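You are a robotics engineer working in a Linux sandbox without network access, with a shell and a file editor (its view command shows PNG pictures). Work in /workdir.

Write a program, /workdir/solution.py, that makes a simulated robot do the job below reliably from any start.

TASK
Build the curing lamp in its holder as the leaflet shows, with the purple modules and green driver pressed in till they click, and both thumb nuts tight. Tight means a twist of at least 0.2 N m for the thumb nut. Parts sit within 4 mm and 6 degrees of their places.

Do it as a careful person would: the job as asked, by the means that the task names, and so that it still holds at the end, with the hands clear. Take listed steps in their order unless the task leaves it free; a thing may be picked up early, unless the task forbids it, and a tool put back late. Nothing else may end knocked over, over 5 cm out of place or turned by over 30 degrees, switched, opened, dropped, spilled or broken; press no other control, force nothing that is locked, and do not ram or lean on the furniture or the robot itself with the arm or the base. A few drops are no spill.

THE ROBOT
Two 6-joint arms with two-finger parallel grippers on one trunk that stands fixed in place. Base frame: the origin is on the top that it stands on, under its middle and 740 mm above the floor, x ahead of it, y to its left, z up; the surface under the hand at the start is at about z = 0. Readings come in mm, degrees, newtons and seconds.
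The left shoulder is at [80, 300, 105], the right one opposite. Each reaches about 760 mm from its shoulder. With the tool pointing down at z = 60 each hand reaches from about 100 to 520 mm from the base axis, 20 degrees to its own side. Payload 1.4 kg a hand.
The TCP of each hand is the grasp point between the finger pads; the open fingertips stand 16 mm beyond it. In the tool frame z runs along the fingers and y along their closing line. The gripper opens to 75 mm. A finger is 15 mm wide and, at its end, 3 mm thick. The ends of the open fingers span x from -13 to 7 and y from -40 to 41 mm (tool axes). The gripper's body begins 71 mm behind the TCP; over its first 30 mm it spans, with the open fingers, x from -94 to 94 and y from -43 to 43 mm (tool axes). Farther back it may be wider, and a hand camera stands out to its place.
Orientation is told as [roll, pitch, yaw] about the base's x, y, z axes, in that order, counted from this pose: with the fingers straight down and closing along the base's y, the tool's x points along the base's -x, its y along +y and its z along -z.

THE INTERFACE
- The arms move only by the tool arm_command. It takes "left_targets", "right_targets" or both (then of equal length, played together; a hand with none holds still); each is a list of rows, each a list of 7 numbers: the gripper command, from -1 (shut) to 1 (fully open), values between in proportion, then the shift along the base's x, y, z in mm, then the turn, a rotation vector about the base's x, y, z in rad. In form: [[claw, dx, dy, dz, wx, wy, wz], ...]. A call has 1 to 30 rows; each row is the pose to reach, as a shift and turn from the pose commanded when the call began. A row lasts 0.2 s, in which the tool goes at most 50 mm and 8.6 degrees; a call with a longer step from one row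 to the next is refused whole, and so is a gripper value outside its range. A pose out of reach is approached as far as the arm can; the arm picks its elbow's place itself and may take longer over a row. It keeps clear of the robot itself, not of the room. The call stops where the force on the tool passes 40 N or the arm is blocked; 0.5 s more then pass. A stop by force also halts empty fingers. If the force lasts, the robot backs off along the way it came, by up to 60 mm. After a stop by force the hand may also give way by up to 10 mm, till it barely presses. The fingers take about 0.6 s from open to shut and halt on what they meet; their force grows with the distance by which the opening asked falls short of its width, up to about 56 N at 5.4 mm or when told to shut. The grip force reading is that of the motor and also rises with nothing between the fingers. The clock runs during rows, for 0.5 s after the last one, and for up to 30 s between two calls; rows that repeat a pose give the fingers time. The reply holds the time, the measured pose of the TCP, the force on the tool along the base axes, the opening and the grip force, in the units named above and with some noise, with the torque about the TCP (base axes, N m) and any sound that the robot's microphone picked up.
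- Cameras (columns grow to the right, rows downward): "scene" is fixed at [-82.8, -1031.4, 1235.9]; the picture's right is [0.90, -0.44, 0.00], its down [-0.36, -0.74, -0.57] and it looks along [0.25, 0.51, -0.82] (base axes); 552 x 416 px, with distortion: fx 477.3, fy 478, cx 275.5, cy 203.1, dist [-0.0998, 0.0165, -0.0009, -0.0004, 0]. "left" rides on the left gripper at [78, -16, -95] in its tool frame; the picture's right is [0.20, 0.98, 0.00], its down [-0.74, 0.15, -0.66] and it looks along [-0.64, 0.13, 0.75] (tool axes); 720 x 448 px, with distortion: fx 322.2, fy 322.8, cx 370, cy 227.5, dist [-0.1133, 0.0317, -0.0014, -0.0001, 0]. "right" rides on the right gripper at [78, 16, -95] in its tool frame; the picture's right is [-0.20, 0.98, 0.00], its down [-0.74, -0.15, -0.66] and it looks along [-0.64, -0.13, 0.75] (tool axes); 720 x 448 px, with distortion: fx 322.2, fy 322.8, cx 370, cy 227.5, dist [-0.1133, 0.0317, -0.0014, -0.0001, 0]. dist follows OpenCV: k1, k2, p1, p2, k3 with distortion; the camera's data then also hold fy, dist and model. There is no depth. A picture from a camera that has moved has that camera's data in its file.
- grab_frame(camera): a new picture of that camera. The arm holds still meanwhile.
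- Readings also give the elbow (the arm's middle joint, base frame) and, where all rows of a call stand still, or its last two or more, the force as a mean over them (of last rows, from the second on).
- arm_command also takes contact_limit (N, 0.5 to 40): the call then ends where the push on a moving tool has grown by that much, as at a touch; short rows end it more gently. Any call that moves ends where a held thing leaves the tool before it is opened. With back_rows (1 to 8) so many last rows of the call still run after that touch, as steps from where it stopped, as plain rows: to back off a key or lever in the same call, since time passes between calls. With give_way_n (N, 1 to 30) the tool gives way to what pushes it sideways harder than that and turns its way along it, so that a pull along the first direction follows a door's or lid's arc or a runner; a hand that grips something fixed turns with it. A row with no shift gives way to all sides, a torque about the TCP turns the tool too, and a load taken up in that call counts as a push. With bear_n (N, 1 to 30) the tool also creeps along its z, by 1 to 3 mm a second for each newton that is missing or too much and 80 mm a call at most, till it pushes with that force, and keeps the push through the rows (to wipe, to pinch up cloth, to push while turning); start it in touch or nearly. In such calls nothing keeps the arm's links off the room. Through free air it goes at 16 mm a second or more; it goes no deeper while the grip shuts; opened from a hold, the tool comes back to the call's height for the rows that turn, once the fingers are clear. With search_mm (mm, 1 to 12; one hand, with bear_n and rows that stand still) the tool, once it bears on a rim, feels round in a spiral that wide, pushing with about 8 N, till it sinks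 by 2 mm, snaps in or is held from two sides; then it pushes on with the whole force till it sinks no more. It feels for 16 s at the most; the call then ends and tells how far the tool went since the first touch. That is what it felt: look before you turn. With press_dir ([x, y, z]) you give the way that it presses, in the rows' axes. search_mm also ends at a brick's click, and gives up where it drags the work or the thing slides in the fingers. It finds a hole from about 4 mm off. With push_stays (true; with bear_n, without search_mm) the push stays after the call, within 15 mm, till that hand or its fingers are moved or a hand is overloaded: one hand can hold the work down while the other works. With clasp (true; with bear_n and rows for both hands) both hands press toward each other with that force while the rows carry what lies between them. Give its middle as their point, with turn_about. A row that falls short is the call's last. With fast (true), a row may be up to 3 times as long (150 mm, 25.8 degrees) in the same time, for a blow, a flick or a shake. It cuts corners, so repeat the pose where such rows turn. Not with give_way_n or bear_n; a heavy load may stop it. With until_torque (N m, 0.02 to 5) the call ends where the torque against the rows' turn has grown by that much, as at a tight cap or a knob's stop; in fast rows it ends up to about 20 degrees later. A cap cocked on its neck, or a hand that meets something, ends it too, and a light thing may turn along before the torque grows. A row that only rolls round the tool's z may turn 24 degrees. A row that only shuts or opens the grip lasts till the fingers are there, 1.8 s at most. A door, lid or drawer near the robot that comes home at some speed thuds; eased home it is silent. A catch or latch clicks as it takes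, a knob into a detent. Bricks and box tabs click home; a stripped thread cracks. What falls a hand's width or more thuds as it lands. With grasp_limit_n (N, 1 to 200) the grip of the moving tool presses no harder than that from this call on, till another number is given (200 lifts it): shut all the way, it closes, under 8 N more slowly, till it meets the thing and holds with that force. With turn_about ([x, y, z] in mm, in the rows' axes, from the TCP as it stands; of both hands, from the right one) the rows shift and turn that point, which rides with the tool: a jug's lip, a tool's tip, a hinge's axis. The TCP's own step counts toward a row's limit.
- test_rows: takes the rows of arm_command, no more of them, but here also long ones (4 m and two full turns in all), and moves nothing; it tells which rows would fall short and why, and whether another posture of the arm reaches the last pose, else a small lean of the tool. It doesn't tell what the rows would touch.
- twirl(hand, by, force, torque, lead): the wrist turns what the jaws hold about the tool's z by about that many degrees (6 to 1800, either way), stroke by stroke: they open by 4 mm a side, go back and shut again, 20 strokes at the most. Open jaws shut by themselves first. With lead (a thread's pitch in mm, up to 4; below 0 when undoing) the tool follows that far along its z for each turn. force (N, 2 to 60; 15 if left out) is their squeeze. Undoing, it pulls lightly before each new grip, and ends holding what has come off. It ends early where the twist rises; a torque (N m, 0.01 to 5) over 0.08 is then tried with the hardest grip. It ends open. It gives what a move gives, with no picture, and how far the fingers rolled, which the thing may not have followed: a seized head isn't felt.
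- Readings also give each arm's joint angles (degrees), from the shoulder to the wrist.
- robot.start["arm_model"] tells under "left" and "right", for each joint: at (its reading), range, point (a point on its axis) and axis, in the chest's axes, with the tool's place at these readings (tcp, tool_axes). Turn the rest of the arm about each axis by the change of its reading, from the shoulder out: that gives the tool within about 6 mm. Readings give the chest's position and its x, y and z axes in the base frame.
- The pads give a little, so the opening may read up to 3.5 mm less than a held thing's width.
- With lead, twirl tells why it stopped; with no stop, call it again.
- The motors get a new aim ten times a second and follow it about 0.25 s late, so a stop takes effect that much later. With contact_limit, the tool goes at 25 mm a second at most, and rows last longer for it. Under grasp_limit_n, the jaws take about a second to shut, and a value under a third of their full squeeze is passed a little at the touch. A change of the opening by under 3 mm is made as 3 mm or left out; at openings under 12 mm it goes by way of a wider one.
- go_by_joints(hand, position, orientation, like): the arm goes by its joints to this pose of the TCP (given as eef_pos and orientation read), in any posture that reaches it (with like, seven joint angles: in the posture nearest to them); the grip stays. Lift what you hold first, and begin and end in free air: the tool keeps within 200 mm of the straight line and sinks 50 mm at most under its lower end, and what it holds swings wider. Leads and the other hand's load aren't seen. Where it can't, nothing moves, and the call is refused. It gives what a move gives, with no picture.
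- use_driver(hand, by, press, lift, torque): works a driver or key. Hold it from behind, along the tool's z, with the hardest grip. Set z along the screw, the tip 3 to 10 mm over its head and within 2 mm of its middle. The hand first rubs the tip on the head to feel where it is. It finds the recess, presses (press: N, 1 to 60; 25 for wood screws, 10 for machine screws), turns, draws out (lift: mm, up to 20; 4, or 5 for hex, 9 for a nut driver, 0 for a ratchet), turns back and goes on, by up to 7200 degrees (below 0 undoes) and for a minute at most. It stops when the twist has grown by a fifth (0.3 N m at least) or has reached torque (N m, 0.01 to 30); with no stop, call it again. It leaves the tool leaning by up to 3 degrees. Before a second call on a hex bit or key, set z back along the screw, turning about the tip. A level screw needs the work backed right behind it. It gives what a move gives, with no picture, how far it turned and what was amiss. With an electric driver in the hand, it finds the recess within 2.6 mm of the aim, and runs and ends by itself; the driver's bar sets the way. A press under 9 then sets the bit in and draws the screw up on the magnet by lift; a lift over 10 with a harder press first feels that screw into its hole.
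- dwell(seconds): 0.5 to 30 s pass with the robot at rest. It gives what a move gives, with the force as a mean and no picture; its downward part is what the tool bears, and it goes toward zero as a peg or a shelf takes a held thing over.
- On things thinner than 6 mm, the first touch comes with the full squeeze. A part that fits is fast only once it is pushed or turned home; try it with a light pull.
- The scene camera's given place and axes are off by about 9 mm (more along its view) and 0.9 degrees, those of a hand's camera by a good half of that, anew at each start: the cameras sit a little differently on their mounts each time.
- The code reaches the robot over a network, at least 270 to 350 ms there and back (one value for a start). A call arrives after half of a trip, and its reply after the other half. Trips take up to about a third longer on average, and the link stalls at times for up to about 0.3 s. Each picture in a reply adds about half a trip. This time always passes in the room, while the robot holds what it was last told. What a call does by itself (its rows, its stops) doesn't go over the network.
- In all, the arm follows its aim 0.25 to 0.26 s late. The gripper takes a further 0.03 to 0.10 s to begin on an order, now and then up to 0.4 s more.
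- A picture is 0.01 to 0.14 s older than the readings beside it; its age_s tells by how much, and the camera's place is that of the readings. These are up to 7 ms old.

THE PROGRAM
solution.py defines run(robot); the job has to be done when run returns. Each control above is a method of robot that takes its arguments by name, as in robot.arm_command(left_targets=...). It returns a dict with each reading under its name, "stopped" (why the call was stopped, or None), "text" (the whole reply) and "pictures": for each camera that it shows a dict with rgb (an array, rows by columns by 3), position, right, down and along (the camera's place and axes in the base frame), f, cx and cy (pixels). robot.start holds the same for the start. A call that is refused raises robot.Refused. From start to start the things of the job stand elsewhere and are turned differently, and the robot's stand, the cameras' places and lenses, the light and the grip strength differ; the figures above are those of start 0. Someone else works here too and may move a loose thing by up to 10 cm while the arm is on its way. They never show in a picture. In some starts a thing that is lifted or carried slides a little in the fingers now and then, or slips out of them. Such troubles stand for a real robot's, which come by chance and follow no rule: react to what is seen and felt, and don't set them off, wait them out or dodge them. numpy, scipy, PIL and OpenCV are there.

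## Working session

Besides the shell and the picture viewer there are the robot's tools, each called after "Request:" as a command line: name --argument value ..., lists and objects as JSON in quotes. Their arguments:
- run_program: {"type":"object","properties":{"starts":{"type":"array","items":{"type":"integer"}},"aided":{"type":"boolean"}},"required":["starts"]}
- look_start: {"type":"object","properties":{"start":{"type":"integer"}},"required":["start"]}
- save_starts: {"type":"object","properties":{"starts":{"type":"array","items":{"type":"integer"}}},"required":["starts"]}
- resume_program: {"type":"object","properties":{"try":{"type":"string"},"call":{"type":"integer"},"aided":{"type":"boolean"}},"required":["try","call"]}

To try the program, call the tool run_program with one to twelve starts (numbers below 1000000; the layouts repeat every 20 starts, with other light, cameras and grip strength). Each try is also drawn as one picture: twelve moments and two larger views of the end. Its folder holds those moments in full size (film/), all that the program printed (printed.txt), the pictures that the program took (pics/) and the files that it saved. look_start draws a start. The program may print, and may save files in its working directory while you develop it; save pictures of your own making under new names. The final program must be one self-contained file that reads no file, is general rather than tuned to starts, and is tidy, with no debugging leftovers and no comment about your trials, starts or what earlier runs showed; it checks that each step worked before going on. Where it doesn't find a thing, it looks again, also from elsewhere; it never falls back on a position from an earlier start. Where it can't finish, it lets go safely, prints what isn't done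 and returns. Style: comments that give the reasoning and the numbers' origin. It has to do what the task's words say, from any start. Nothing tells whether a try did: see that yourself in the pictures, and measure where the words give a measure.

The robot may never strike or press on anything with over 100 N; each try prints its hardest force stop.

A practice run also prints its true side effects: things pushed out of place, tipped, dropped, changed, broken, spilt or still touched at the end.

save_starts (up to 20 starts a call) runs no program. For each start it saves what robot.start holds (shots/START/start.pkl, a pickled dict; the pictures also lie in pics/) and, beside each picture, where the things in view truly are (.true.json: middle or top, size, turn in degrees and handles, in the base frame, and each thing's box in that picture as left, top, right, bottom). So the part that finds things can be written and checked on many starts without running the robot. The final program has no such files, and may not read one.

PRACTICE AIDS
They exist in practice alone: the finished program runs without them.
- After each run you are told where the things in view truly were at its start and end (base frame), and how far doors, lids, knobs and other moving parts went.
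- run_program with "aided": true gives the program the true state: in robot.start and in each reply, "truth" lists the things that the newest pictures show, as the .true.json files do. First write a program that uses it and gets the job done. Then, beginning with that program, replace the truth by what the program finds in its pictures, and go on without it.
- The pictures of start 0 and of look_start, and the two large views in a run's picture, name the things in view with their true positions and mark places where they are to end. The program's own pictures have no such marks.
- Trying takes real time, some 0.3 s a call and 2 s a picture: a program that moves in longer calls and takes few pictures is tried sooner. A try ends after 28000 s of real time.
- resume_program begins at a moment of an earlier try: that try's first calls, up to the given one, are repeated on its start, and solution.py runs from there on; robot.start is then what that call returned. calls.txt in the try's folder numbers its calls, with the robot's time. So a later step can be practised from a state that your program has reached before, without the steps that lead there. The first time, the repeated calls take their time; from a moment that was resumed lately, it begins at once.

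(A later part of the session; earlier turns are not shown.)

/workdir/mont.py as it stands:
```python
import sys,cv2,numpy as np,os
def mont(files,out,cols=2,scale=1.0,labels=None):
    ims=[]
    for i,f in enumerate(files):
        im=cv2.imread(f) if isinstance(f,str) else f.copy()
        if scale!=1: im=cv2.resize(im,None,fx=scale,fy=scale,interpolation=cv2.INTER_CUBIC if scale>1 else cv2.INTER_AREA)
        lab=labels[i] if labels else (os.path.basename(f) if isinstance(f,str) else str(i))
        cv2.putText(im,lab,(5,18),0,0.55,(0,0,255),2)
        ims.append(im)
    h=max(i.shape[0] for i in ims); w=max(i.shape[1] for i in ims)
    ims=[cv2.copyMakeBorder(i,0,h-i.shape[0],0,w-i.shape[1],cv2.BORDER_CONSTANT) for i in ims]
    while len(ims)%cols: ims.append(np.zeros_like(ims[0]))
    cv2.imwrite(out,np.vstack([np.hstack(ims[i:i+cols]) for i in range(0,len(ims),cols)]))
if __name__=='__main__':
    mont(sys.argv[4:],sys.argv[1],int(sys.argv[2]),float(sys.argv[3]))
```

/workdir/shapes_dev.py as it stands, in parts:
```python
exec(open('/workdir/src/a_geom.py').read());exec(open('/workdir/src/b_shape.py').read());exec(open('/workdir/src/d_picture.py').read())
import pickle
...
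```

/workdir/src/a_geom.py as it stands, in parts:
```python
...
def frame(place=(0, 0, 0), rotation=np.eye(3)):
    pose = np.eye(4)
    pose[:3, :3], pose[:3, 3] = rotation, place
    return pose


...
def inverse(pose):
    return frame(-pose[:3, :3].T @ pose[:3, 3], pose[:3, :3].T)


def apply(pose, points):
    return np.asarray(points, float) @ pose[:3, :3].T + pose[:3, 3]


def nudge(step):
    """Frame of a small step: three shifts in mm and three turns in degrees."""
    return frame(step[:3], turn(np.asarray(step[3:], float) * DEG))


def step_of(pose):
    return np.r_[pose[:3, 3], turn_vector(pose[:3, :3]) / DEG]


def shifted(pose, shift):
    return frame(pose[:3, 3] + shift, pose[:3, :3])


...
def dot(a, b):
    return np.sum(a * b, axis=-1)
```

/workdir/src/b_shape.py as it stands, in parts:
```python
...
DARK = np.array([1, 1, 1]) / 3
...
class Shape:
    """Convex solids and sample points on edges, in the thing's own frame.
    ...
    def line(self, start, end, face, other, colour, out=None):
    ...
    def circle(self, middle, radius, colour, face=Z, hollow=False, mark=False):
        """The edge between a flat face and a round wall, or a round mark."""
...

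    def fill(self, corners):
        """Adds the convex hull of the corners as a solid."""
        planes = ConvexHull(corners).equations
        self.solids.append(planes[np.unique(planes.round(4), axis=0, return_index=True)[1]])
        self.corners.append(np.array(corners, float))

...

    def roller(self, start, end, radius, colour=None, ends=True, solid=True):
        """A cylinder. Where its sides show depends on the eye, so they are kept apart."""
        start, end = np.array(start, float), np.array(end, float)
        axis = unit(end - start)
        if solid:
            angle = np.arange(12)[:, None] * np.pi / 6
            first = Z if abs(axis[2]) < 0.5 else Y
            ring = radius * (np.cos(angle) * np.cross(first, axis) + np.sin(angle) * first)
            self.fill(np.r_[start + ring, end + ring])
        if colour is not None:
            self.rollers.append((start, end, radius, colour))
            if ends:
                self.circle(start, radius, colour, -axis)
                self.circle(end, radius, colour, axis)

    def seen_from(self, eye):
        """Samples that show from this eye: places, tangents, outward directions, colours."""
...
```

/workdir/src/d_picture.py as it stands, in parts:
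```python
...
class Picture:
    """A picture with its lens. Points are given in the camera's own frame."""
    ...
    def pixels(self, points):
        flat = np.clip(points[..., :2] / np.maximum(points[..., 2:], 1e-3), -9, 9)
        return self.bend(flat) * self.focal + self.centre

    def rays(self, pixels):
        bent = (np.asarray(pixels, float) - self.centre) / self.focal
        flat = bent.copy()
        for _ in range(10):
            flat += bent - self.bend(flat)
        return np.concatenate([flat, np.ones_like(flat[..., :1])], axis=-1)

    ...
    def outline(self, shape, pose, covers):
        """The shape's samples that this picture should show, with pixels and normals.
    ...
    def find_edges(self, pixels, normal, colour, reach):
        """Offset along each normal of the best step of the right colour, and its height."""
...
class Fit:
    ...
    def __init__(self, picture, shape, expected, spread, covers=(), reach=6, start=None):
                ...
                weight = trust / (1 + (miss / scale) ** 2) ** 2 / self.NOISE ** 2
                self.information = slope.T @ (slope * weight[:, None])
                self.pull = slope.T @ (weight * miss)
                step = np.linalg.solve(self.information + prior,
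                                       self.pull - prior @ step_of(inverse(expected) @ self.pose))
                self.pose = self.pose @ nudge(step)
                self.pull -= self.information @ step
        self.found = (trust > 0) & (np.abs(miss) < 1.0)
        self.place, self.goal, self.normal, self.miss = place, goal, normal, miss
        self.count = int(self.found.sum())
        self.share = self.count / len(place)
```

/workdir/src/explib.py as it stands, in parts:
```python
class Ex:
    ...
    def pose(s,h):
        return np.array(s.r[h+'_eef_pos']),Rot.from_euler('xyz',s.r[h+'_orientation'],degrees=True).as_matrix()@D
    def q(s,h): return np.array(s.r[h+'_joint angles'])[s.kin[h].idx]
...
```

View /workdir/v/a.png

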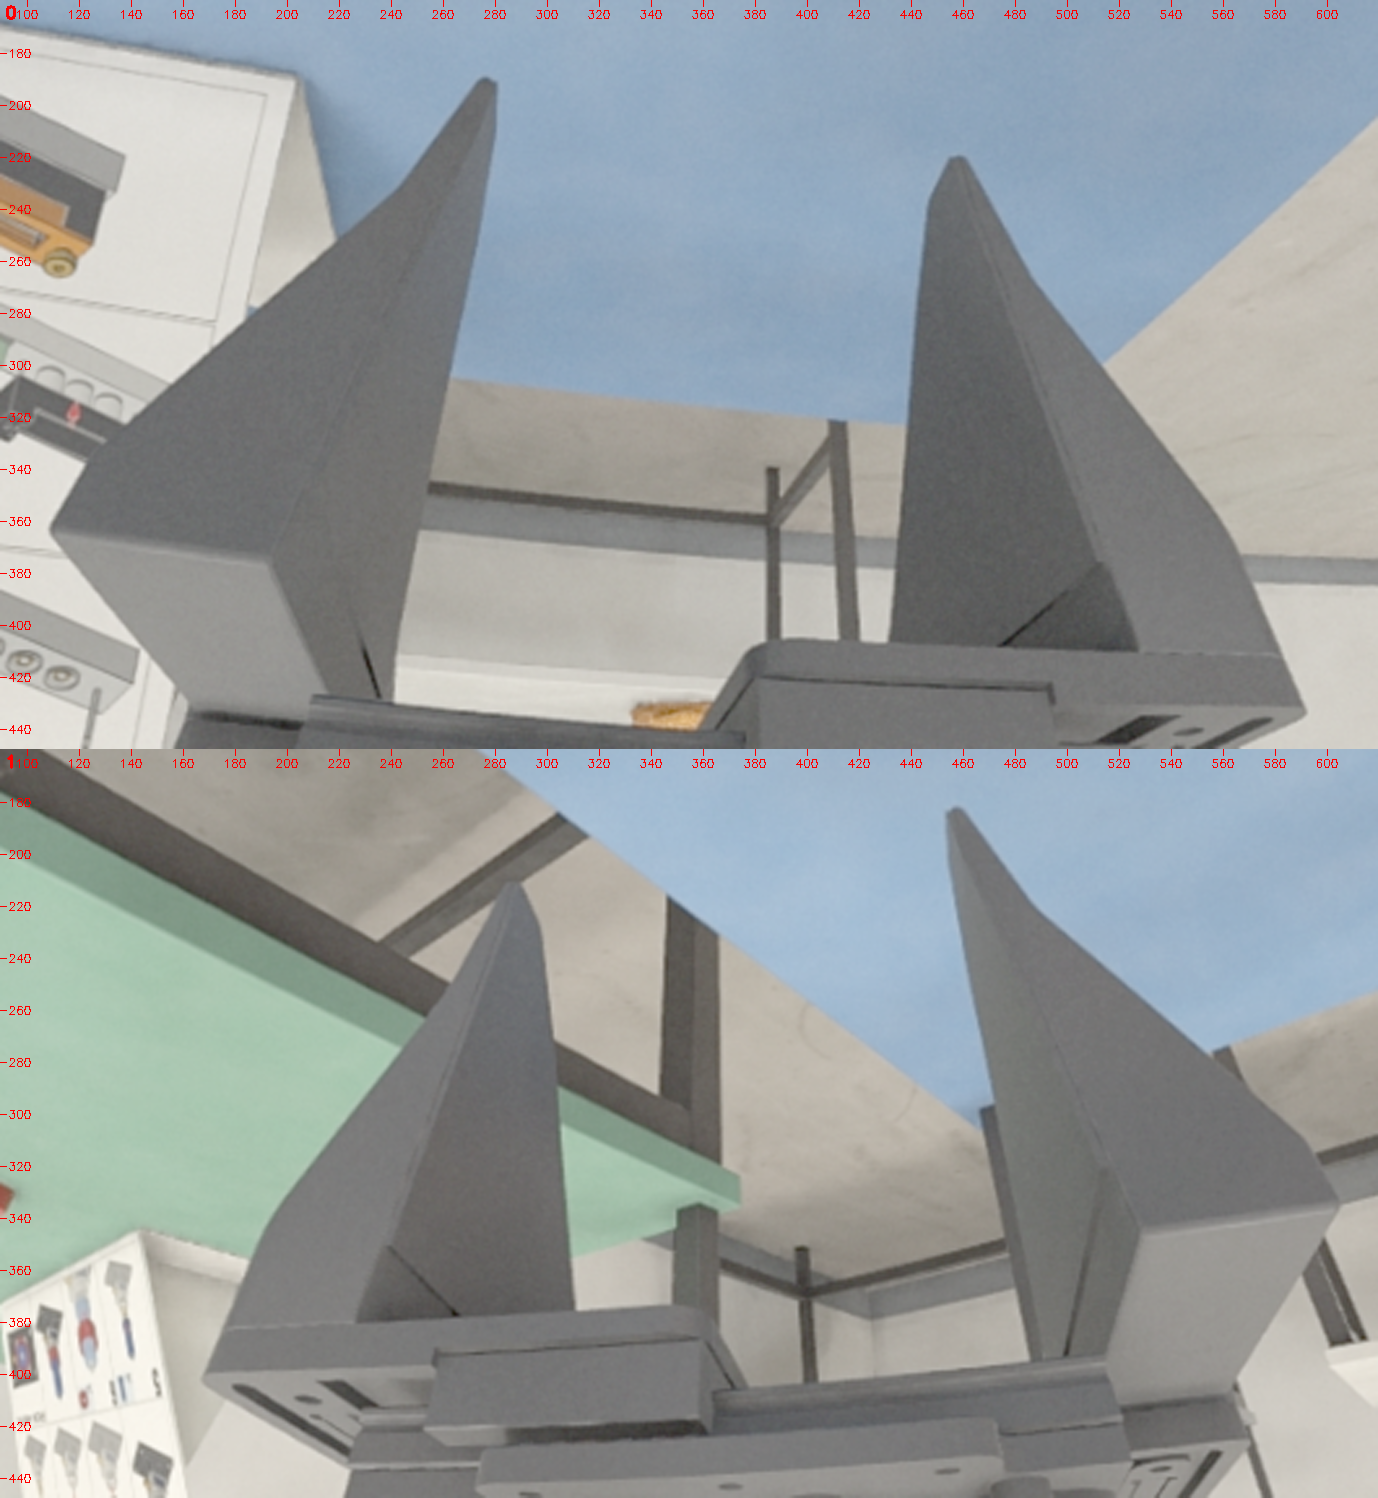

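View /workdir/v/b.png

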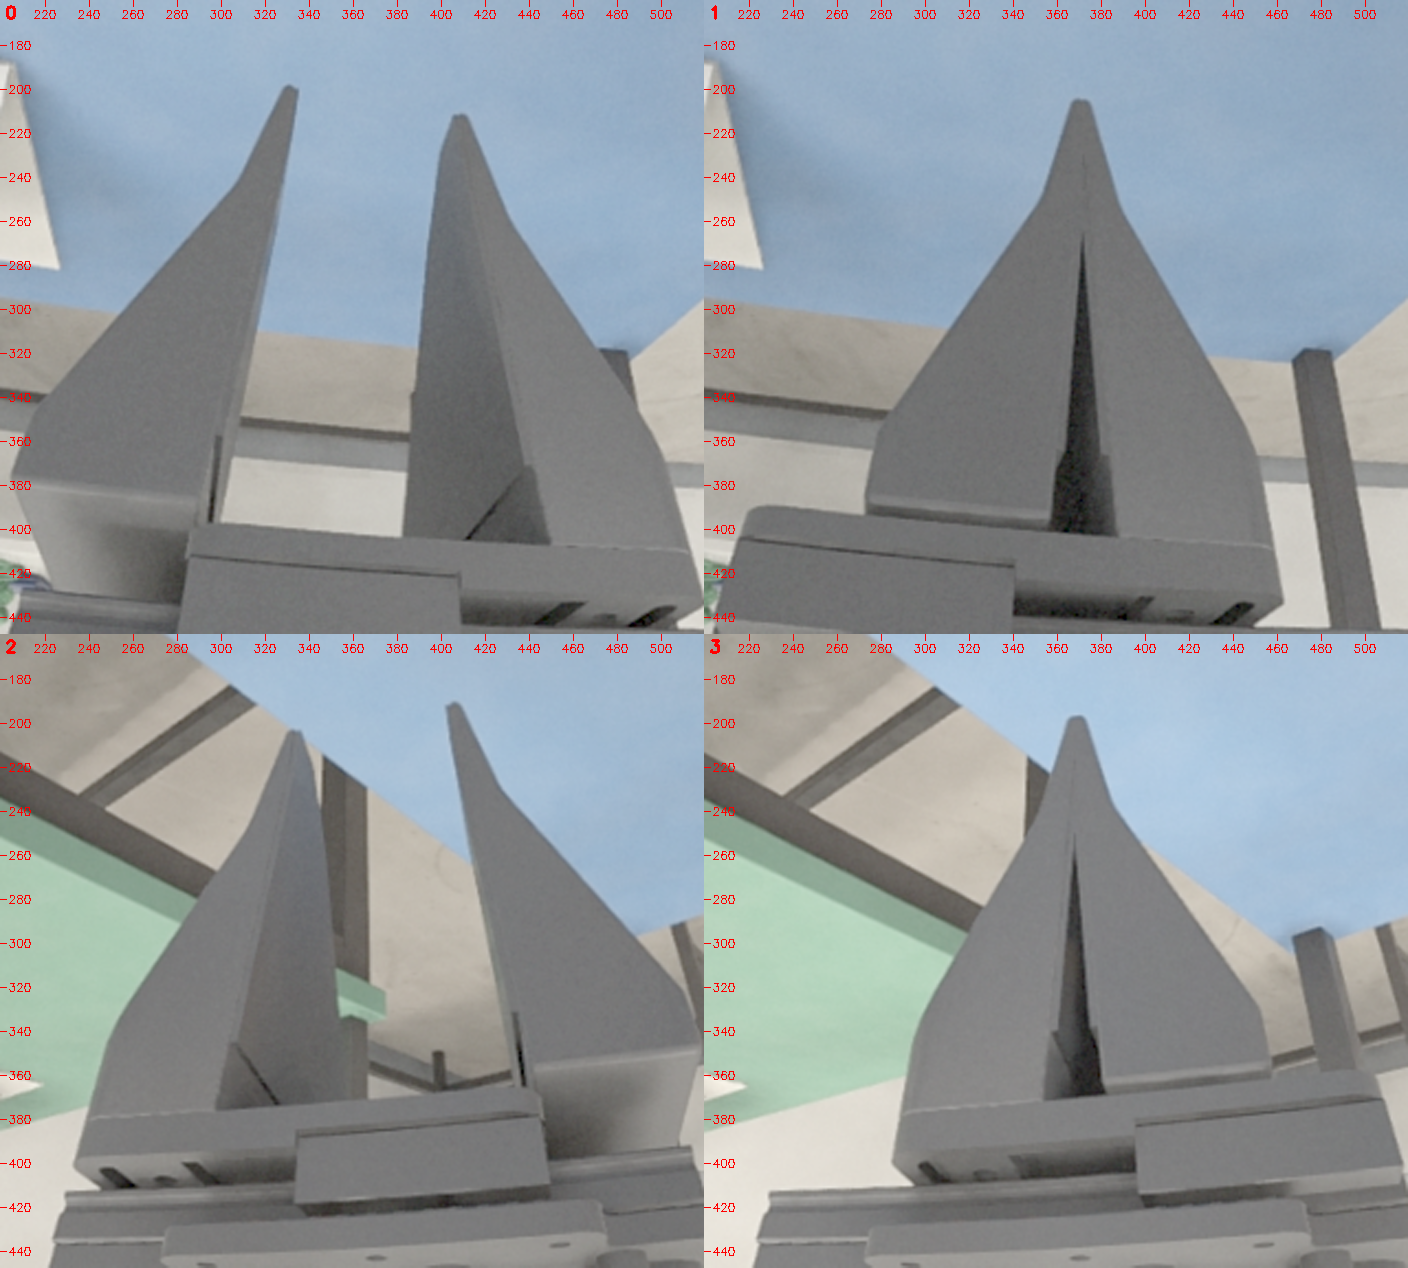

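```bash
cd /workdir && python - <<'E'
s=open('src/b_shape.py').read()
old=s[s.index('    def fill(self, corners):'):s.index('    def roller(')]
new='''    def fill(self, corners, colour=None):
        """Adds the convex hull of the corners as a solid, and with a colour its edges too."""
        corners = np.array(corners, float)
        hull = ConvexHull(corners)
        planes = hull.equations
        self.solids.append(planes[np.unique(planes.round(4) + 0.0, axis=0, return_index=True)[1]])
        self.corners.append(corners)
        if colour is None:
            return
        for face, neighbours in enumerate(hull.neighbors):
            for opposite, other in enumerate(neighbours):
                if other > face and planes[face, :3] @ planes[other, :3] < 0.9999:
                    start, end = corners[np.sort(np.delete(hull.simplices[face], opposite))]
                    self.line(start, end, planes[face, :3], planes[other, :3], colour)

    def box(self, low, high, colour=None):
        self.fill([np.where(pick, high, low) for pick in np.ndindex(2, 2, 2)], colour)

'''
open('src/b_shape.py','w').write(s.replace(old,new))
E
cat > bun.py <<'E'
exec(open('/workdir/src/a_geom.py').read());exec(open('/workdir/src/b_shape.py').read());exec(open('/workdir/src/d_picture.py').read())
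import pickle,json,glob,sys
from scipy.spatial import cKDTree
from mont import mont
np.set_printoptions(precision=2,suppress=True,linewidth=200)
V=lambda *a:np.array(a,float)
def logpics(run):
    return [l for l in pickle.load(open(run+'/log.pkl','rb')) if l[0]=='pic']
def toolpose(r,h):
    return frame(r[h+'_eef_pos'],Rotation.from_euler('xyz',r[h+'_orientation'],degrees=True).as_matrix()@np.diag([-1.,1,-1]))
MOUNT={'right':frame([78,16,-95.5],Rotation.from_euler('xyz',[-41.05,0,101.7],degrees=True).as_matrix()),'left':frame([78,-16,-94.4],Rotation.from_euler('xyz',[-41.05,0,78.3],degrees=True).as_matrix())}
def draw(pic,items,box=None,s=2,gam=.7):
    """items: (shape,pose,covers,fit or None)"""
    if box is None: box=(0,0,720,448)
    x0,y0,x1,y1=box
    im=(255*(np.clip(pic.rgb[y0:y1,x0:x1,::-1],0,255)/255)**gam).astype(np.uint8)
    im=cv2.resize(im,None,fx=s,fy=s,interpolation=cv2.INTER_CUBIC)
    for it in items:
        if isinstance(it,Fit):
            if it.count==0: continue
            px=pic.pixels(apply(it.pose,it.place));ok=it.found
        else:
            px=pic.outline(*it)[1];ok=np.ones(len(px),bool)
        for p,o in zip(px,ok):
            cv2.circle(im,(int(((p[0]-x0+.5)*s-.5)*8),int(((p[1]-y0+.5)*s-.5)*8)),8,(0,255,0) if o else (0,0,255),-1,cv2.LINE_AA,3)
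    return im
def around(pic,pose,pts,pad=15,size=None):
    px=pic.pixels(apply(pose,pts));lo=px.min(0)-pad;hi=px.max(0)+pad
    if size is not None:
        c=np.clip((lo+hi)/2,np.array(size)/2,pic.size-np.array(size)/2);lo=c-np.array(size)/2;hi=lo+size
    lo=np.clip(lo,0,pic.size).astype(int);hi=np.clip(hi,0,pic.size).astype(int)
    return (*lo,*hi)
def jac(pic,fit,shape,pert):
    """derivatives of the pixel position along the normal: pose (6) and geometry"""
    u=fit.found|(np.abs(fit.miss)<2.5)&(fit.trust>0)
    pl,n=fit.place[u],fit.normal[u];px=pic.pixels(apply(fit.pose,pl))
    r=dot(fit.goal[u]-px,n);w=np.sqrt(fit.trust[u])/(1+(r/.7)**2)
    Jp=np.stack([dot(pic.pixels(apply(fit.pose@nudge(s),pl))-px,n)/.01 for s in .01*np.eye(6)],1)
    eye=inverse(fit.pose)[:3,3];Jg=[]
    for sh in pert:
        p2,t2=sh.seen_from(eye)[:2]
        d,i=cKDTree(p2).query(pl);dv=p2[i]-pl;dv-=t2[i]*dot(dv,t2[i])[:,None]
        dv[np.linalg.norm(dv,axis=1)>.1]=0
        Jg.append(dot(pic.pixels(apply(fit.pose,pl+dv))-px,n)/.01)
    return r*w,Jp*w[:,None],np.array(Jg).T.reshape(len(r),-1)*w[:,None]
def fmt(g): return 'dict('+','.join(f'{k}={v:.2f}' for k,v in g.items())+')'
E
sed -i 's/self.place, self.goal, self.normal, self.miss = place, goal, normal, miss/self.place, self.goal, self.normal, self.miss, self.trust = place, goal, normal, miss, trust/' src/d_picture.py
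cat > fing.py <<'E'
from bun import *
G=dict(z0=16,n0=3,f0=-6,o0=2.2,z1=-6,n1=9,f1=-12,o1=6,i1=0,z2=-45,n2=22,f2=-22,o2=20,i2=1.5,z3=-55,n3=25,f3=-25,o3=21,i3=2,i0=0)
def fingers(g,w):
    s=Shape(2)
    for side in(-1,1):
        sec=[[(x,side*(w/2+y),g[f'z{k}']) for x in(g[f'n{k}'],g[f'f{k}']) for y in(g[f'i{k}'],g[f'o{k}'])] for k in range(4)]
        for k in range(3): s.fill(sec[k]+sec[k+1],DARK)
    s.samples=s.samples[s.samples[:,0,2]>g['z3']+1]
    return s
if __name__=='__main__':
    P=logpics('runs/005_start18')
    from scipy.optimize import least_squares
    # hand-picked corners: tip near, knee outer, shoulder outer, base outer, tip far
    pic=Picture(P[1][4])
    obs={'tip':[(1,-1,(276,189)),(1,1,(459,219)),(4,-1,(331,198)),(4,1,(409,211)),(6,-1,(368,204.5)),(6,1,(373,205))],
     'knee':[(1,-1,(243,232)),(1,1,(487,268)),(4,-1,(308,243)),(4,1,(432,260)),(6,-1,(353,251)),(6,1,(388,255))],
     'sh':[(1,-1,(126,335)),(1,1,(561,363)),(4,-1,(216,349)),(4,1,(498,364)),(6,-1,(279,355)),(6,1,(449,361))],
     'far':[(1,-1,(280,210)),(1,1,(447,237)),(4,1,(400,228))],
     'base':[(1,-1,(109,362)),(4,-1,(205,377)),(6,-1,(273,385))]}
    def res(x):
        T=inverse(MOUNT['left'])@nudge(np.r_[0,x[0],0,x[1],0,x[2]]);o=[]
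        for k,(n,l) in enumerate(obs.items()):
            p=x[3+3*k:6+3*k]
            for i,sd,uv in l:
                w=P[i][3]['left_grip_width']
                o.append(pic.pixels(apply(T,[p[0],sd*(p[1]+w/2),p[2]]))-uv)
        return np.ravel(o)
    r=least_squares(res,np.r_[0,0,0,3,1,16,9,6,-6,22,20,-45,-6,0,16,25,21,-55.])
    print(r.x[:3],r.x[3:].reshape(-1,3),r.fun)
E
python fing.py
```

```text
[-0.44  2.    1.13] [[  3.6    0.38   6.55]
 [  1.97   6.02 -17.75]
 [ -4.81  25.25 -52.59]
 [ -1.73  -3.26   1.09]
 [ -2.1   25.12 -61.99]] [-4.37 -0.18 -0.06 -0.05 -0.05  0.2  -1.55 -0.48  1.05 -0.19 -2.06 -0.39 -3.84  1.67 -0.3  -0.81  0.99  0.52 -2.33 -0.19  0.88 -1.32  0.52 -0.64  4.25 -0.47 -1.15  5.15  3.23 -3.68  1.52  2.31 -1.65
 -3.54  5.63  3.41 -1.84  0.31  1.9  -1.01 -3.61  0.1  -1.21  3.11  2.32 -0.76 -1.16 -2.56]
```

```bash
cd /workdir && cat > fing.py <<'E'
from bun import *
G={}
for f in 'ab':
    G.update({f+k:v for k,v in dict(z0=8,n0=2,f0=-6,o0=1.8,i0=-1,z1=-17,n1=3,f1=-12,o1=6,i1=0,n2=0,f2=-25,o2=22,i2=1).items()})
Z2=-48
def fingers(g,w,h):
    s=Shape(1.5);hs=1 if h=='right' else -1
    for f,side in(('a',hs),('b',-hs)):
        zs=(g[f+'z0'],g[f+'z1'],Z2)
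        sec=[[(x,side*(w/2+y),zs[k]) for x in(g[f+f'n{k}'],g[f+f'f{k}']) for y in(g[f+f'i{k}'],g[f+f'o{k}'])] for k in range(3)]
        for k in range(2): s.fill(sec[k]+sec[k+1],DARK)
    s.samples=s.samples[s.samples[:,0,2]>Z2+.5]
    return s
def data():
    D={}
    for run in('runs/005_start18','runs/004_start0','runs/004_start3'):
        for l in logpics(run):
            if l[2]=='grip': D.setdefault((run,l[1]),[]).append((Picture(l[4]),l[3][l[1]+'_grip_width']))
    for i in range(20):
        st=pickle.load(open(f'shots/{i}/start.pkl','rb'))
        for h in('left','right'): D[(i,h)]=[(Picture(st['pictures'][h]),st[h+'_grip_width'])]
    return D
if __name__=='__main__':
    D=data();print({k:[w for p,w in v] for k,v in D.items() if len(v)>1})
    ims=[]
    for k in [('runs/005_start18','left'),('runs/005_start18','right'),(0,'left'),(1,'left'),(2,'right'),(3,'right')]:
        pic,w=D[k][0]
        ims.append(draw(pic,[(fingers(G,w,k[1]),inverse(MOUNT[k[1]]),[])],(90,140,650,448),1.3))
    mont(ims,'v/a.png',2)
E
python fing.py
```

```text
{('runs/005_start18', 'left'): [75.0, 60.0, 45.0, 30.0, 15.0, 0.0], ('runs/005_start18', 'right'): [75.0, 60.0, 45.0, 30.0, 15.0, 0.0], ('runs/004_start0', 'right'): [75.0, 56.1, 38.0, 23.1, 0.0], ('runs/004_start3', 'right'): [75.1, 56.1, 38.1, 23.1, 0.0]}
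```

View /workdir/v/a.png

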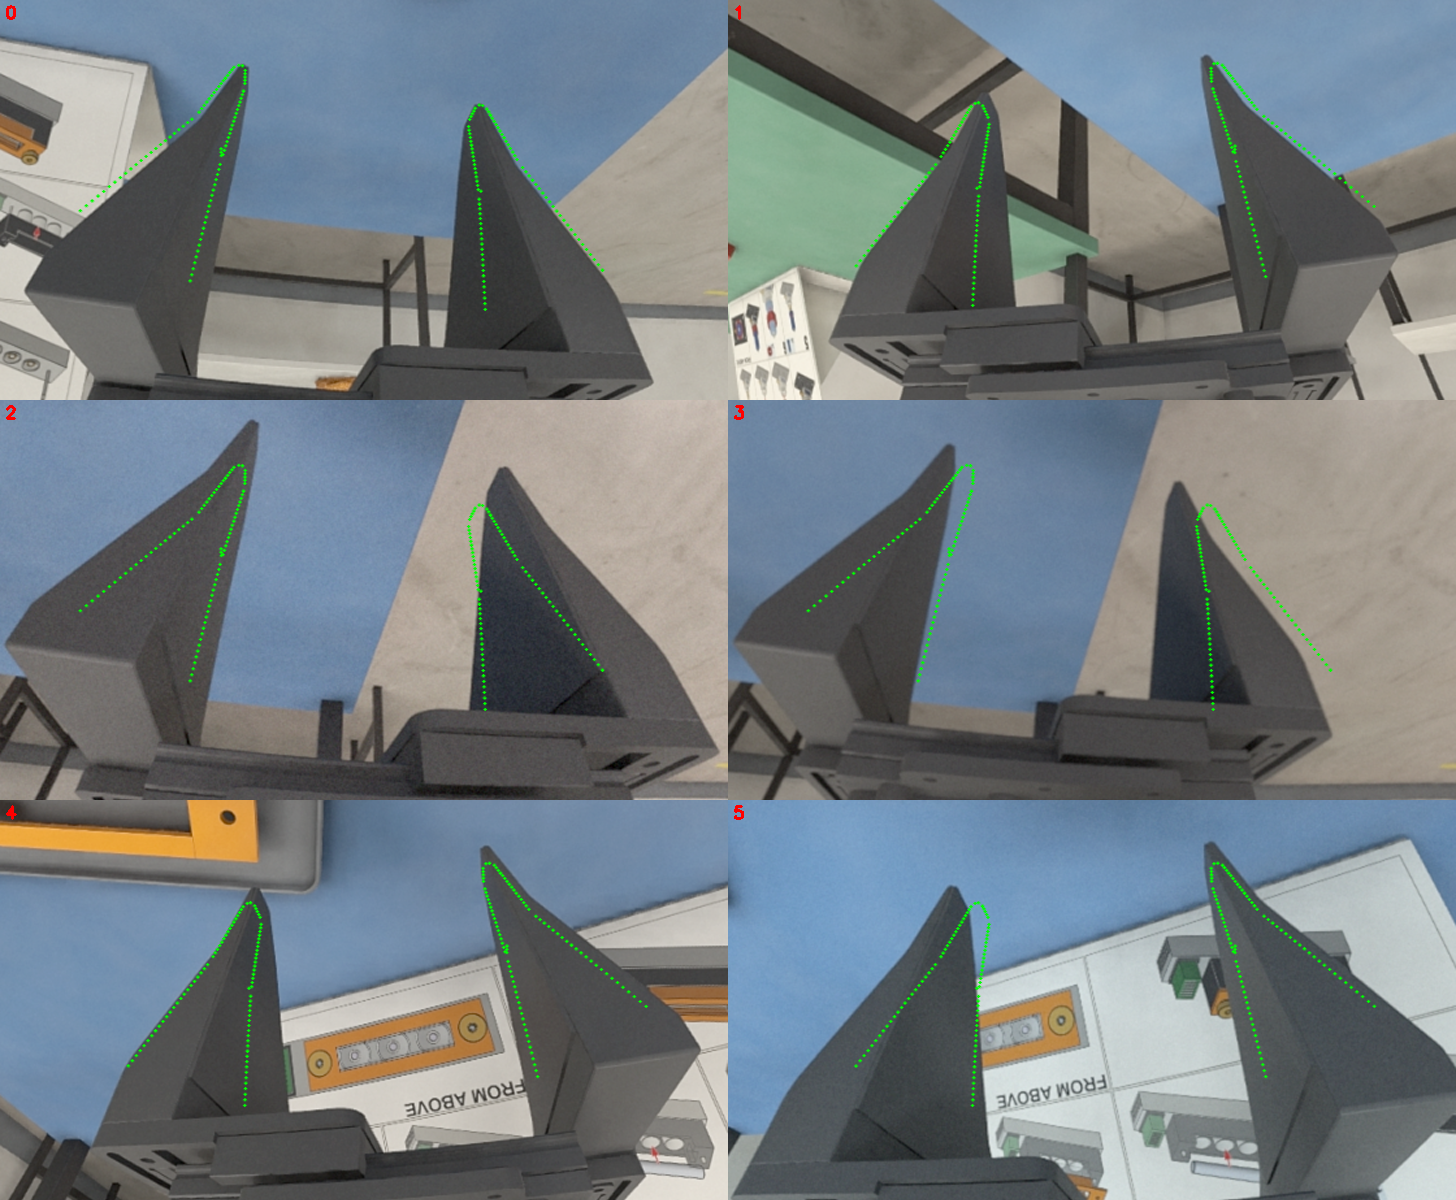

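```bash
cd /workdir && cat > fing2.py <<'E'
from fing import *
import time
D=data()
pic,w=D[('runs/005_start18','left')][0]
M=MOUNT['left']
for uv,y in (((280,210),-36.5),((242,420),-37.5),((447,237),36.5),((432,405),37.5)):
    d=M[:3,:3]@pic.rays(V(*uv));print(M[:3,3]+d*(y-M[1,3])/d[1])
def coarse(pic,shape,pose):
    grey=cv2.GaussianBlur(pic.rgb.max(2),(0,0),1.5)
    grey=np.log(grey+10)
    place,px,n,_=pic.outline(shape,pose,[])
    pts=apply(pose,place)[::2];n=n[::2]
    best=np.zeros(3)
    for span,step,gap in((V(16,16,24),V(1.5,1.5,4),5),(V(2,2,5),V(.5,.5,1),2.5)):
        grid=best+np.stack(np.meshgrid(*[np.arange(-a,a+.01,b) for a,b in zip(span,step)]),-1).reshape(-1,3)
        p=pic.pixels(pts+grid[:,None])
        f=lambda q:cv2.remap(grey,q[...,0].astype(np.float32),q[...,1].astype(np.float32),cv2.INTER_LINEAR,borderMode=cv2.BORDER_REPLICATE)
        sc=np.minimum(f(p+gap*n)-f(p-gap*n),.5).mean(1)
        best=grid[sc.argmax()]
    return shifted(pose,best)
g=dict(G);
for f in 'ab': g.update({f+'f1':-22,f+'f2':-45,f+'i2':0})
g['ao2']=21;g['an2']=-3
keys=list(g);g0=dict(g)
SP=[6,6,6,.6,.6,.6]
T={k:coarse(v[0][0],fingers(g,v[0][1],k[1]),inverse(MOUNT[k[1]])) for k,v in D.items()}
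for it in range(9):
    S={}
    def shp(w,h):
        w=round(w,1)
        if (w,h) not in S: S[w,h]=(fingers(g,w,h),[fingers({**g,k:g[k]+.01},w,h) for k in keys])
        return S[w,h]
    N=len(keys);H=np.zeros((N+6*len(D),)*2);b=np.zeros(len(H));FF={}
    for j,(k,v) in enumerate(D.items()):
        if it<3 and len(v)==1: sl=slice(N+6*j,N+6*j+6);H[sl,sl]+=np.eye(6);continue
        if it in(3,5) and len(v)==1: T[k]=coarse(v[0][0],shp(v[0][1],k[1])[0],inverse(MOUNT[k[1]]))
        idx=np.r_[:N,N+6*j:N+6*j+6]
        for pic,w in v:
            sh,pert=shp(w,k[1])
            f=Fit(pic,sh,inverse(MOUNT[k[1]]),SP,reach=14 if it<2 else 6 if it<6 else 3,start=T[k]) if len(v)==1 else None
            if f is None:
                f=Fit.__new__(Fit);f.pose=T[k];f.place,px,f.normal,c=pic.outline(sh,T[k],[])
                o,hh=pic.find_edges(px,f.normal,c,[14,9,6,6,4,3,3,3,3][it]);f.goal=px+o[:,None]*f.normal;f.trust=np.clip(hh/4-1,0,2)/2;f.miss=o*(.1 if it<3 else 1);f.found=(f.trust>0)&(np.abs(f.miss)<1);f.count=f.found.sum();f.share=f.found.mean()
            T[k]=f.pose;FF.setdefault(k,[]).append(f)
            r,Jp,Jg=jac(pic,f,sh,pert,3 if it<3 else .7)
            J=np.c_[Jg,Jp]/.7;H[np.ix_(idx,idx)]+=J.T@J;b[idx]+=J.T@r/.7
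        sl=slice(N+6*j,N+6*j+6);Pr=np.diag(1/np.array(SP)**2);H[sl,sl]+=Pr;b[sl]-=Pr@step_of(MOUNT[k[1]]@T[k])
    H[:N,:N]+=np.eye(N)*.1
    for a in('z0','i0','o0','n0','z1','o1','i1'):
        e=np.zeros(len(H));e[keys.index('a'+a)]=1;e[keys.index('b'+a)]=-1;wt=100 if a=='i0' else 1
        H+=wt*np.outer(e,e);b-=wt*e*(g['a'+a]-g['b'+a])
    x=np.linalg.solve(H,b)
    for k,v in zip(keys,x): g[k]+=v
    for j,k in enumerate(D): T[k]=T[k]@nudge(x[N+6*j:N+6*j+6])
    print(fmt(g));print([round(f.share,2) for v in FF.values() for f in v])
st=np.array([step_of(MOUNT[k[1]]@T[k]) for k in D]);print(st.mean(0),st.std(0))
for k,s in zip(D,st): print(k,s,np.std(FF[k][0].miss[FF[k][0].found]).round(2))
pickle.dump((g,T),open('fing.pkl','wb'))
ks=[(('runs/005_start18','left'),0),(('runs/005_start18','right'),3),(('runs/005_start18','right'),5),((1,'left'),0),((2,'right'),0),((3,'right'),0)]
mont([draw(D[k][i][0],[FF[k][i]],(130,140,610,400),1.5) for k,i in ks],'v/a.png',2)
E
sed -i 's/def jac(pic,fit,shape,pert):/def jac(pic,fit,shape,pert,sc=.7):/; s/(1+(r\/.7)\*\*2)/(1+(r\/sc)**2)/' bun.py; time python fing2.py
```

```text
[-11.5  -36.5   12.74]
[-63.03 -37.5  -54.49]
[-8.66 36.5   8.91]
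[-53.59  37.5  -45.89]
dict(az0=6.95,an0=3.91,af0=-6.24,ao0=1.90,ai0=-0.89,az1=-16.63,an1=4.23,af1=-26.45,ao1=6.06,ai1=-0.43,an2=5.21,af2=-51.69,ao2=18.81,ai2=1.28,bz0=5.15,bn0=4.90,bf0=-3.62,bo0=2.28,bi0=-0.90,bz1=-15.22,bn1=4.52,bf1=-23.70,bo1=6.50,bi1=0.30,bn2=5.72,bf2=-54.12,bo2=19.48,bi2=2.90)
[np.float64(0.99), np.float64(0.99), np.float64(0.99), np.float64(0.99), np.float64(0.99), np.float64(1.0), np.float64(0.94), np.float64(0.96), np.float64(0.96), np.float64(0.88), np.float64(0.98), np.float64(0.91), np.float64(0.97), np.float64(1.0), np.float64(1.0), np.float64(1.0), np.float64(0.99), np.float64(0.97), np.float64(0.99), np.float64(0.98), np.float64(0.99), np.float64(0.99)]
dict(az0=7.15,an0=4.55,af0=-8.83,ao0=2.46,ai0=-0.35,az1=-16.03,an1=4.94,af1=-24.88,ao1=6.63,ai1=0.18,an2=8.33,af2=-54.08,ao2=18.91,ai2=2.81,bz0=7.07,bn0=4.45,bf0=-6.65,bo0=2.39,bi0=-0.34,bz1=-14.72,bn1=5.03,bf1=-22.94,bo1=6.16,bi1=-0.34,bn2=8.03,bf2=-54.25,bo2=18.22,bi2=2.78)
[np.float64(0.99), np.float64(0.99), np.float64(0.99), np.float64(0.99), np.float64(0.99), np.float64(0.97), np.float64(0.93), np.float64(0.95), np.float64(0.96), np.float64(0.87), np.float64(0.97), np.float64(0.93), np.float64(0.99), np.float64(1.0), np.float64(1.0), np.float64(1.0), np.float64(0.91), np.float64(0.99), np.float64(0.99), np.float64(1.0), np.float64(0.99), np.float64(0.94)]
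dict(az0=8.00,an0=4.57,af0=-8.86,ao0=2.62,ai0=-0.17,az1=-15.26,an1=5.13,af1=-24.17,ao1=6.72,ai1=0.31,an2=9.31,af2=-53.02,ao2=18.89,ai2=2.91,bz0=8.65,bn0=3.87,bf0=-7.82,bo0=2.52,bi0=-0.15,bz1=-13.68,bn1=4.83,bf1=-22.69,bo1=6.21,bi1=-0.55,bn2=8.59,bf2=-55.09,bo2=18.20,bi2=2.75)
[np.float64(0.99), np.float64(0.99), np.float64(0.99), np.float64(0.99), np.float64(0.99), np.float64(0.89), np.float64(0.85), np.float64(0.94), np.float64(0.96), np.float64(0.83), np.float64(0.97), np.float64(0.8), np.float64(0.99), np.float64(1.0), np.float64(1.0), np.float64(1.0), np.float64(0.88), np.float64(0.99), np.float64(1.0), np.float64(1.0), np.float64(1.0), np.float64(0.92)]
dict(az0=12.16,an0=5.99,af0=-7.50,ao0=2.92,ai0=0.01,az1=-10.47,an1=5.40,af1=-23.65,ao1=6.76,ai1=0.37,an2=8.82,af2=-59.62,ao2=20.60,ai2=3.23,bz0=13.34,bn0=4.96,bf0=-6.34,bo0=2.97,bi0=0.02,bz1=-9.06,bn1=5.75,bf1=-21.62,bo1=6.12,bi1=-0.50,bn2=9.04,bf2=-60.65,bo2=19.24,bi2=3.45)
[np.float64(0.96), np.float64(0.9), np.float64(0.92), np.float64(0.91), np.float64(0.81), np.float64(0.13), np.float64(0.79), np.float64(0.91), np.float64(0.87), np.float64(0.75), np.float64(0.7), np.float64(0.1), np.float64(0.92), np.float64(0.94), np.float64(0.91), np.float64(0.89), np.float64(0.06), np.float64(0.92), np.float64(0.96), np.float64(0.87), np.float64(0.82), np.float64(0.1), 0.62, 0.59, 0.63, 0.61, 0.61, 0.59, 0.64, 0.58, 0.66, 0.68, 0.65, 0.57, 0.58, 0.59, 0.56, 0.57, 0.73, 0.68, 0.7, 0.62, 0.65, 0.6, 0.59, 0.67, 0.55, 0.63, 0.7, 0.62, 0.65, 0.62, 0.6, 0.62, 0.62, 0.62, 0.56, 0.62, 0.68, 0.66, 0.63, 0.63]
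dict(az0=14.05,an0=6.48,af0=-6.79,ao0=3.00,ai0=-0.01,az1=-8.29,an1=5.35,af1=-23.64,ao1=6.70,ai1=0.37,an2=7.71,af2=-61.97,ao2=21.47,ai2=3.30,bz0=14.58,bn0=6.11,bf0=-5.37,bo0=3.13,bi0=-0.01,bz1=-6.54,bn1=5.37,bf1=-21.88,bo1=6.39,bi1=-0.19,bn2=8.62,bf2=-61.74,bo2=19.48,bi2=3.17)
[np.float64(0.92), np.float64(0.88), np.float64(0.88), np.float64(0.87), np.float64(0.8), np.float64(0.11), np.float64(0.74), np.float64(0.87), np.float64(0.83), np.float64(0.69), np.float64(0.68), np.float64(0.12), np.float64(0.88), np.float64(0.89), np.float64(0.83), np.float64(0.85), np.float64(0.08), np.float64(0.87), np.float64(0.91), np.float64(0.84), np.float64(0.77), np.float64(0.1), 0.83, 0.81, 0.89, 0.8, 0.79, 0.83, 0.81, 0.77, 0.85, 0.85, 0.81, 0.84, 0.84, 0.8, 0.77, 0.76, 0.88, 0.89, 0.87, 0.86, 0.86, 0.83, 0.82, 0.89, 0.82, 0.81, 0.84, 0.78, 0.9, 0.83, 0.81, 0.87, 0.88, 0.73, 0.8, 0.8, 0.81, 0.84, 0.84, 0.86]
dict(az0=14.87,an0=6.39,af0=-6.60,ao0=3.03,ai0=0.01,az1=-7.58,an1=5.18,af1=-23.81,ao1=6.86,ai1=0.39,an2=7.30,af2=-62.60,ao2=21.97,ai2=3.31,bz0=15.28,bn0=6.12,bf0=-5.29,bo0=3.16,bi0=0.02,bz1=-5.95,bn1=5.08,bf1=-21.91,bo1=6.82,bi1=-0.19,bn2=8.68,bf2=-62.10,bo2=19.61,bi2=3.17)
[np.float64(0.89), np.float64(0.87), np.float64(0.86), np.float64(0.84), np.float64(0.81), np.float64(0.1), np.float64(0.69), np.float64(0.84), np.float64(0.81), np.float64(0.7), np.float64(0.7), np.float64(0.12), np.float64(0.85), np.float64(0.88), np.float64(0.83), np.float64(0.85), np.float64(0.06), np.float64(0.86), np.float64(0.87), np.float64(0.84), np.float64(0.86), np.float64(0.09), 0.88, 0.87, 0.91, 0.86, 0.87, 0.88, 0.9, 0.85, 0.89, 0.9, 0.83, 0.88, 0.89, 0.85, 0.9, 0.87, 0.9, 0.9, 0.89, 0.88, 0.9, 0.9, 0.88, 0.92, 0.9, 0.86, 0.91, 0.87, 0.9, 0.85, 0.88, 0.88, 0.91, 0.83, 0.89, 0.85, 0.87, 0.9, 0.88, 0.87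]
dict(az0=15.14,an0=6.33,af0=-6.54,ao0=3.01,ai0=0.01,az1=-7.38,an1=4.93,af1=-23.95,ao1=7.07,ai1=0.40,an2=7.08,af2=-62.81,ao2=22.23,ai2=3.31,bz0=15.50,bn0=6.09,bf0=-5.29,bo0=3.14,bi0=0.01,bz1=-5.88,bn1=4.79,bf1=-21.99,bo1=7.24,bi1=-0.20,bn2=8.66,bf2=-62.30,bo2=19.71,bi2=3.19)
[np.float64(0.9), np.float64(0.87), np.float64(0.88), np.float64(0.89), np.float64(0.86), np.float64(0.1), np.float64(0.7), np.float64(0.85), np.float64(0.82), np.float64(0.72), np.float64(0.73), np.float64(0.11), np.float64(0.85), np.float64(0.89), np.float64(0.84), np.float64(0.9), np.float64(0.05), np.float64(0.86), np.float64(0.88), np.float64(0.86), np.float64(0.9), np.float64(0.07), 0.89, 0.88, 0.92, 0.86, 0.87, 0.89, 0.9, 0.85, 0.9, 0.9, 0.83, 0.88, 0.89, 0.86, 0.9, 0.87, 0.91, 0.9, 0.9, 0.9, 0.9, 0.89, 0.89, 0.93, 0.9, 0.87, 0.92, 0.88, 0.92, 0.88, 0.88, 0.9, 0.91, 0.85, 0.89, 0.85, 0.88, 0.91, 0.9, 0.88]
dict(az0=15.20,an0=6.32,af0=-6.49,ao0=2.98,ai0=0.00,az1=-7.40,an1=4.73,af1=-24.10,ao1=7.28,ai1=0.42,an2=6.93,af2=-62.90,ao2=22.38,ai2=3.32,bz0=15.56,bn0=6.08,bf0=-5.31,bo0=3.10,bi0=0.00,bz1=-6.00,bn1=4.61,bf1=-22.10,bo1=7.53,bi1=-0.22,bn2=8.58,bf2=-62.43,bo2=19.83,bi2=3.21)
[np.float64(0.91), np.float64(0.89), np.float64(0.89), np.float64(0.9), np.float64(0.84), np.float64(0.1), np.float64(0.71), np.float64(0.87), np.float64(0.84), np.float64(0.72), np.float64(0.71), np.float64(0.11), np.float64(0.86), np.float64(0.91), np.float64(0.86), np.float64(0.89), np.float64(0.06), np.float64(0.87), np.float64(0.89), np.float64(0.9), np.float64(0.89), np.float64(0.09), 0.9, 0.9, 0.92, 0.88, 0.89, 0.9, 0.91, 0.85, 0.91, 0.91, 0.84, 0.88, 0.9, 0.86, 0.92, 0.89, 0.92, 0.91, 0.91, 0.91, 0.91, 0.88, 0.89, 0.94, 0.91, 0.88, 0.93, 0.89, 0.93, 0.87, 0.9, 0.9, 0.92, 0.86, 0.91, 0.86, 0.89, 0.93, 0.9, 0.88]
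dict(az0=15.19,an0=6.34,af0=-6.47,ao0=2.95,ai0=-0.01,az1=-7.51,an1=4.63,af1=-24.25,ao1=7.42,ai1=0.42,an2=6.79,af2=-62.94,ao2=22.51,ai2=3.33,bz0=15.56,bn0=6.08,bf0=-5.32,bo0=3.06,bi0=-0.01,bz1=-6.20,bn1=4.53,bf1=-22.22,bo1=7.71,bi1=-0.25,bn2=8.46,bf2=-62.54,bo2=19.97,bi2=3.24)
[np.float64(0.92), np.float64(0.9), np.float64(0.89), np.float64(0.88), np.float64(0.83), np.float64(0.09), np.float64(0.72), np.float64(0.88), np.float64(0.84), np.float64(0.72), np.float64(0.7), np.float64(0.11), np.float64(0.87), np.float64(0.92), np.float64(0.88), np.float64(0.88), np.float64(0.04), np.float64(0.88), np.float64(0.91), np.float64(0.88), np.float64(0.89), np.float64(0.09), 0.91, 0.91, 0.92, 0.89, 0.9, 0.91, 0.92, 0.87, 0.92, 0.92, 0.86, 0.89, 0.91, 0.87, 0.92, 0.9, 0.94, 0.93, 0.92, 0.92, 0.92, 0.9, 0.9, 0.96, 0.91, 0.89, 0.93, 0.91, 0.93, 0.88, 0.91, 0.9, 0.92, 0.87, 0.91, 0.87, 0.91, 0.94, 0.91, 0.89]
[-0.05 -0.37 -0.07  0.12  0.25  0.04] [5.64 3.34 5.43 0.31 0.27 0.31]
('runs/005_start18', 'left') [-8.    1.08 -2.05  0.04  0.12  0.  ] 0.24
('runs/005_start18', 'right') [-10.58  -1.75   6.19  -0.17   0.3   -0.14] 0.26
('runs/004_start0', 'right') [ 7.94 -0.04 -7.8  -0.06  0.26  0.29] 0.29
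('runs/004_start3', 'right') [ 4.58 -3.14 -8.9   0.31  0.35  0.51] 0.26
(0, 'left') [ 8.07  3.42 -1.54  0.15  0.38  0.22] 0.25
(0, 'right') [ 8.02 -0.02 -7.68  0.06  0.38  0.38] 0.28
(1, 'left') [-7.25 -7.79  6.75  0.37  0.24 -0.3 ] 0.27
(1, 'right') [ 0.01 -2.7   4.19  0.16  0.49 -0.2 ] 0.24
(2, 'left') [-2.42  2.96  5.72 -0.09  0.77 -0.16] 0.24
(2, 'right') [-5.52  0.47  3.1   0.47  0.34 -0.26] 0.29
(3, 'left') [ 3.79 -8.64 -3.08  0.76  0.07  0.07] 0.28
(3, 'right') [ 4.63 -3.15 -8.76  0.34  0.48  0.51] 0.28
(4, 'left') [-1.97  1.44  2.09  0.31 -0.09  0.37] 0.25
(4, 'right') [ 3.24 -8.32 -4.12  0.82 -0.03  0.1 ] 0.28
(5, 'left') [ 1.24 -2.41 -5.16 -0.27 -0.26  0.07] 0.25
(5, 'right') [ 9.01  7.35 -7.79  0.71  0.06 -0.38] 0.28
(6, 'left') [ 2.98  1.59  3.28 -0.2   0.37  0.1 ] 0.24
(6, 'right') [ 7.46  1.96 -7.76 -0.45  0.27  0.73] 0.25
(7, 'left') [-1.94 -7.19 -0.75  0.69  0.76  0.24] 0.28
(7, 'right') [ 7.99 -3.01 -2.63  0.01  0.69  0.09] 0.28
(8, 'left') [-1.86  2.63 -2.49  0.55 -0.15 -0.06] 0.26
(8, 'right') [-1.45  0.22 -1.57 -0.25 -0.15  0.2 ] 0.26
(9, 'left') [-1.83  0.72  3.87 -0.16 -0.26  0.25] 0.25
(9, 'right') [-2.1   0.37 -1.27  0.2   0.19 -0.11] 0.27
(10, 'left') [-1.38  0.41  3.16  0.05 -0.    0.04] 0.24
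(10, 'right') [ 0.12  4.13 -6.76 -0.05  0.22  0.18] 0.26
(11, 'left') [ 3.58  1.06  2.59  0.57  0.51 -0.24] 0.24
(11, 'right') [-4.69  2.53 -4.71  0.05  0.01 -0.12] 0.28
(12, 'left') [ 8.58 -2.01 -7.88 -0.02  0.55 -0.02] 0.26
(12, 'right') [ 6.22 -2.21  1.98  0.03  0.3   0.45] 0.24
(13, 'left') [-8.59  5.98  7.83  0.4   0.14 -0.21] 0.24
(13, 'right') [-6.57 -0.11  5.15  0.16  0.71  0.18] 0.28
(14, 'left') [ 1.93 -3.31 -7.08  0.05 -0.04 -0.16] 0.25
(14, 'right') [-6.52 -1.04  4.5  -0.42 -0.04 -0.26] 0.27
(15, 'left') [-2.75  1.8  10.03 -0.32  0.5   0.39] 0.23
(15, 'right') [-0.82  0.98  1.1   0.11  0.18 -0.08] 0.27
(16, 'left') [-2.05 -1.39  5.66  0.37  0.18 -0.5 ] 0.25
(16, 'right') [-6.94 -0.07  9.63  0.19  0.57 -0.06] 0.29
(17, 'left') [ 1.06 -2.15  0.61  0.14  0.75 -0.85] 0.25
(17, 'right') [-0.53  2.22  7.11 -0.19  0.22  0.7 ] 0.25
(18, 'left') [-7.95  1.12 -1.97  0.11  0.15  0.1 ] 0.27
(18, 'right') [-10.57  -1.77   6.33  -0.12   0.35  -0.15] 0.25
(19, 'left') [ 9.29  1.45 -3.9  -0.26  0.2  -0.27] 0.27
(19, 'right') [2.52 0.09 1.84 0.19 0.14 0.14] 0.26
real	0m48.225s
user	0m46.639s
sys	0m2.519s
```

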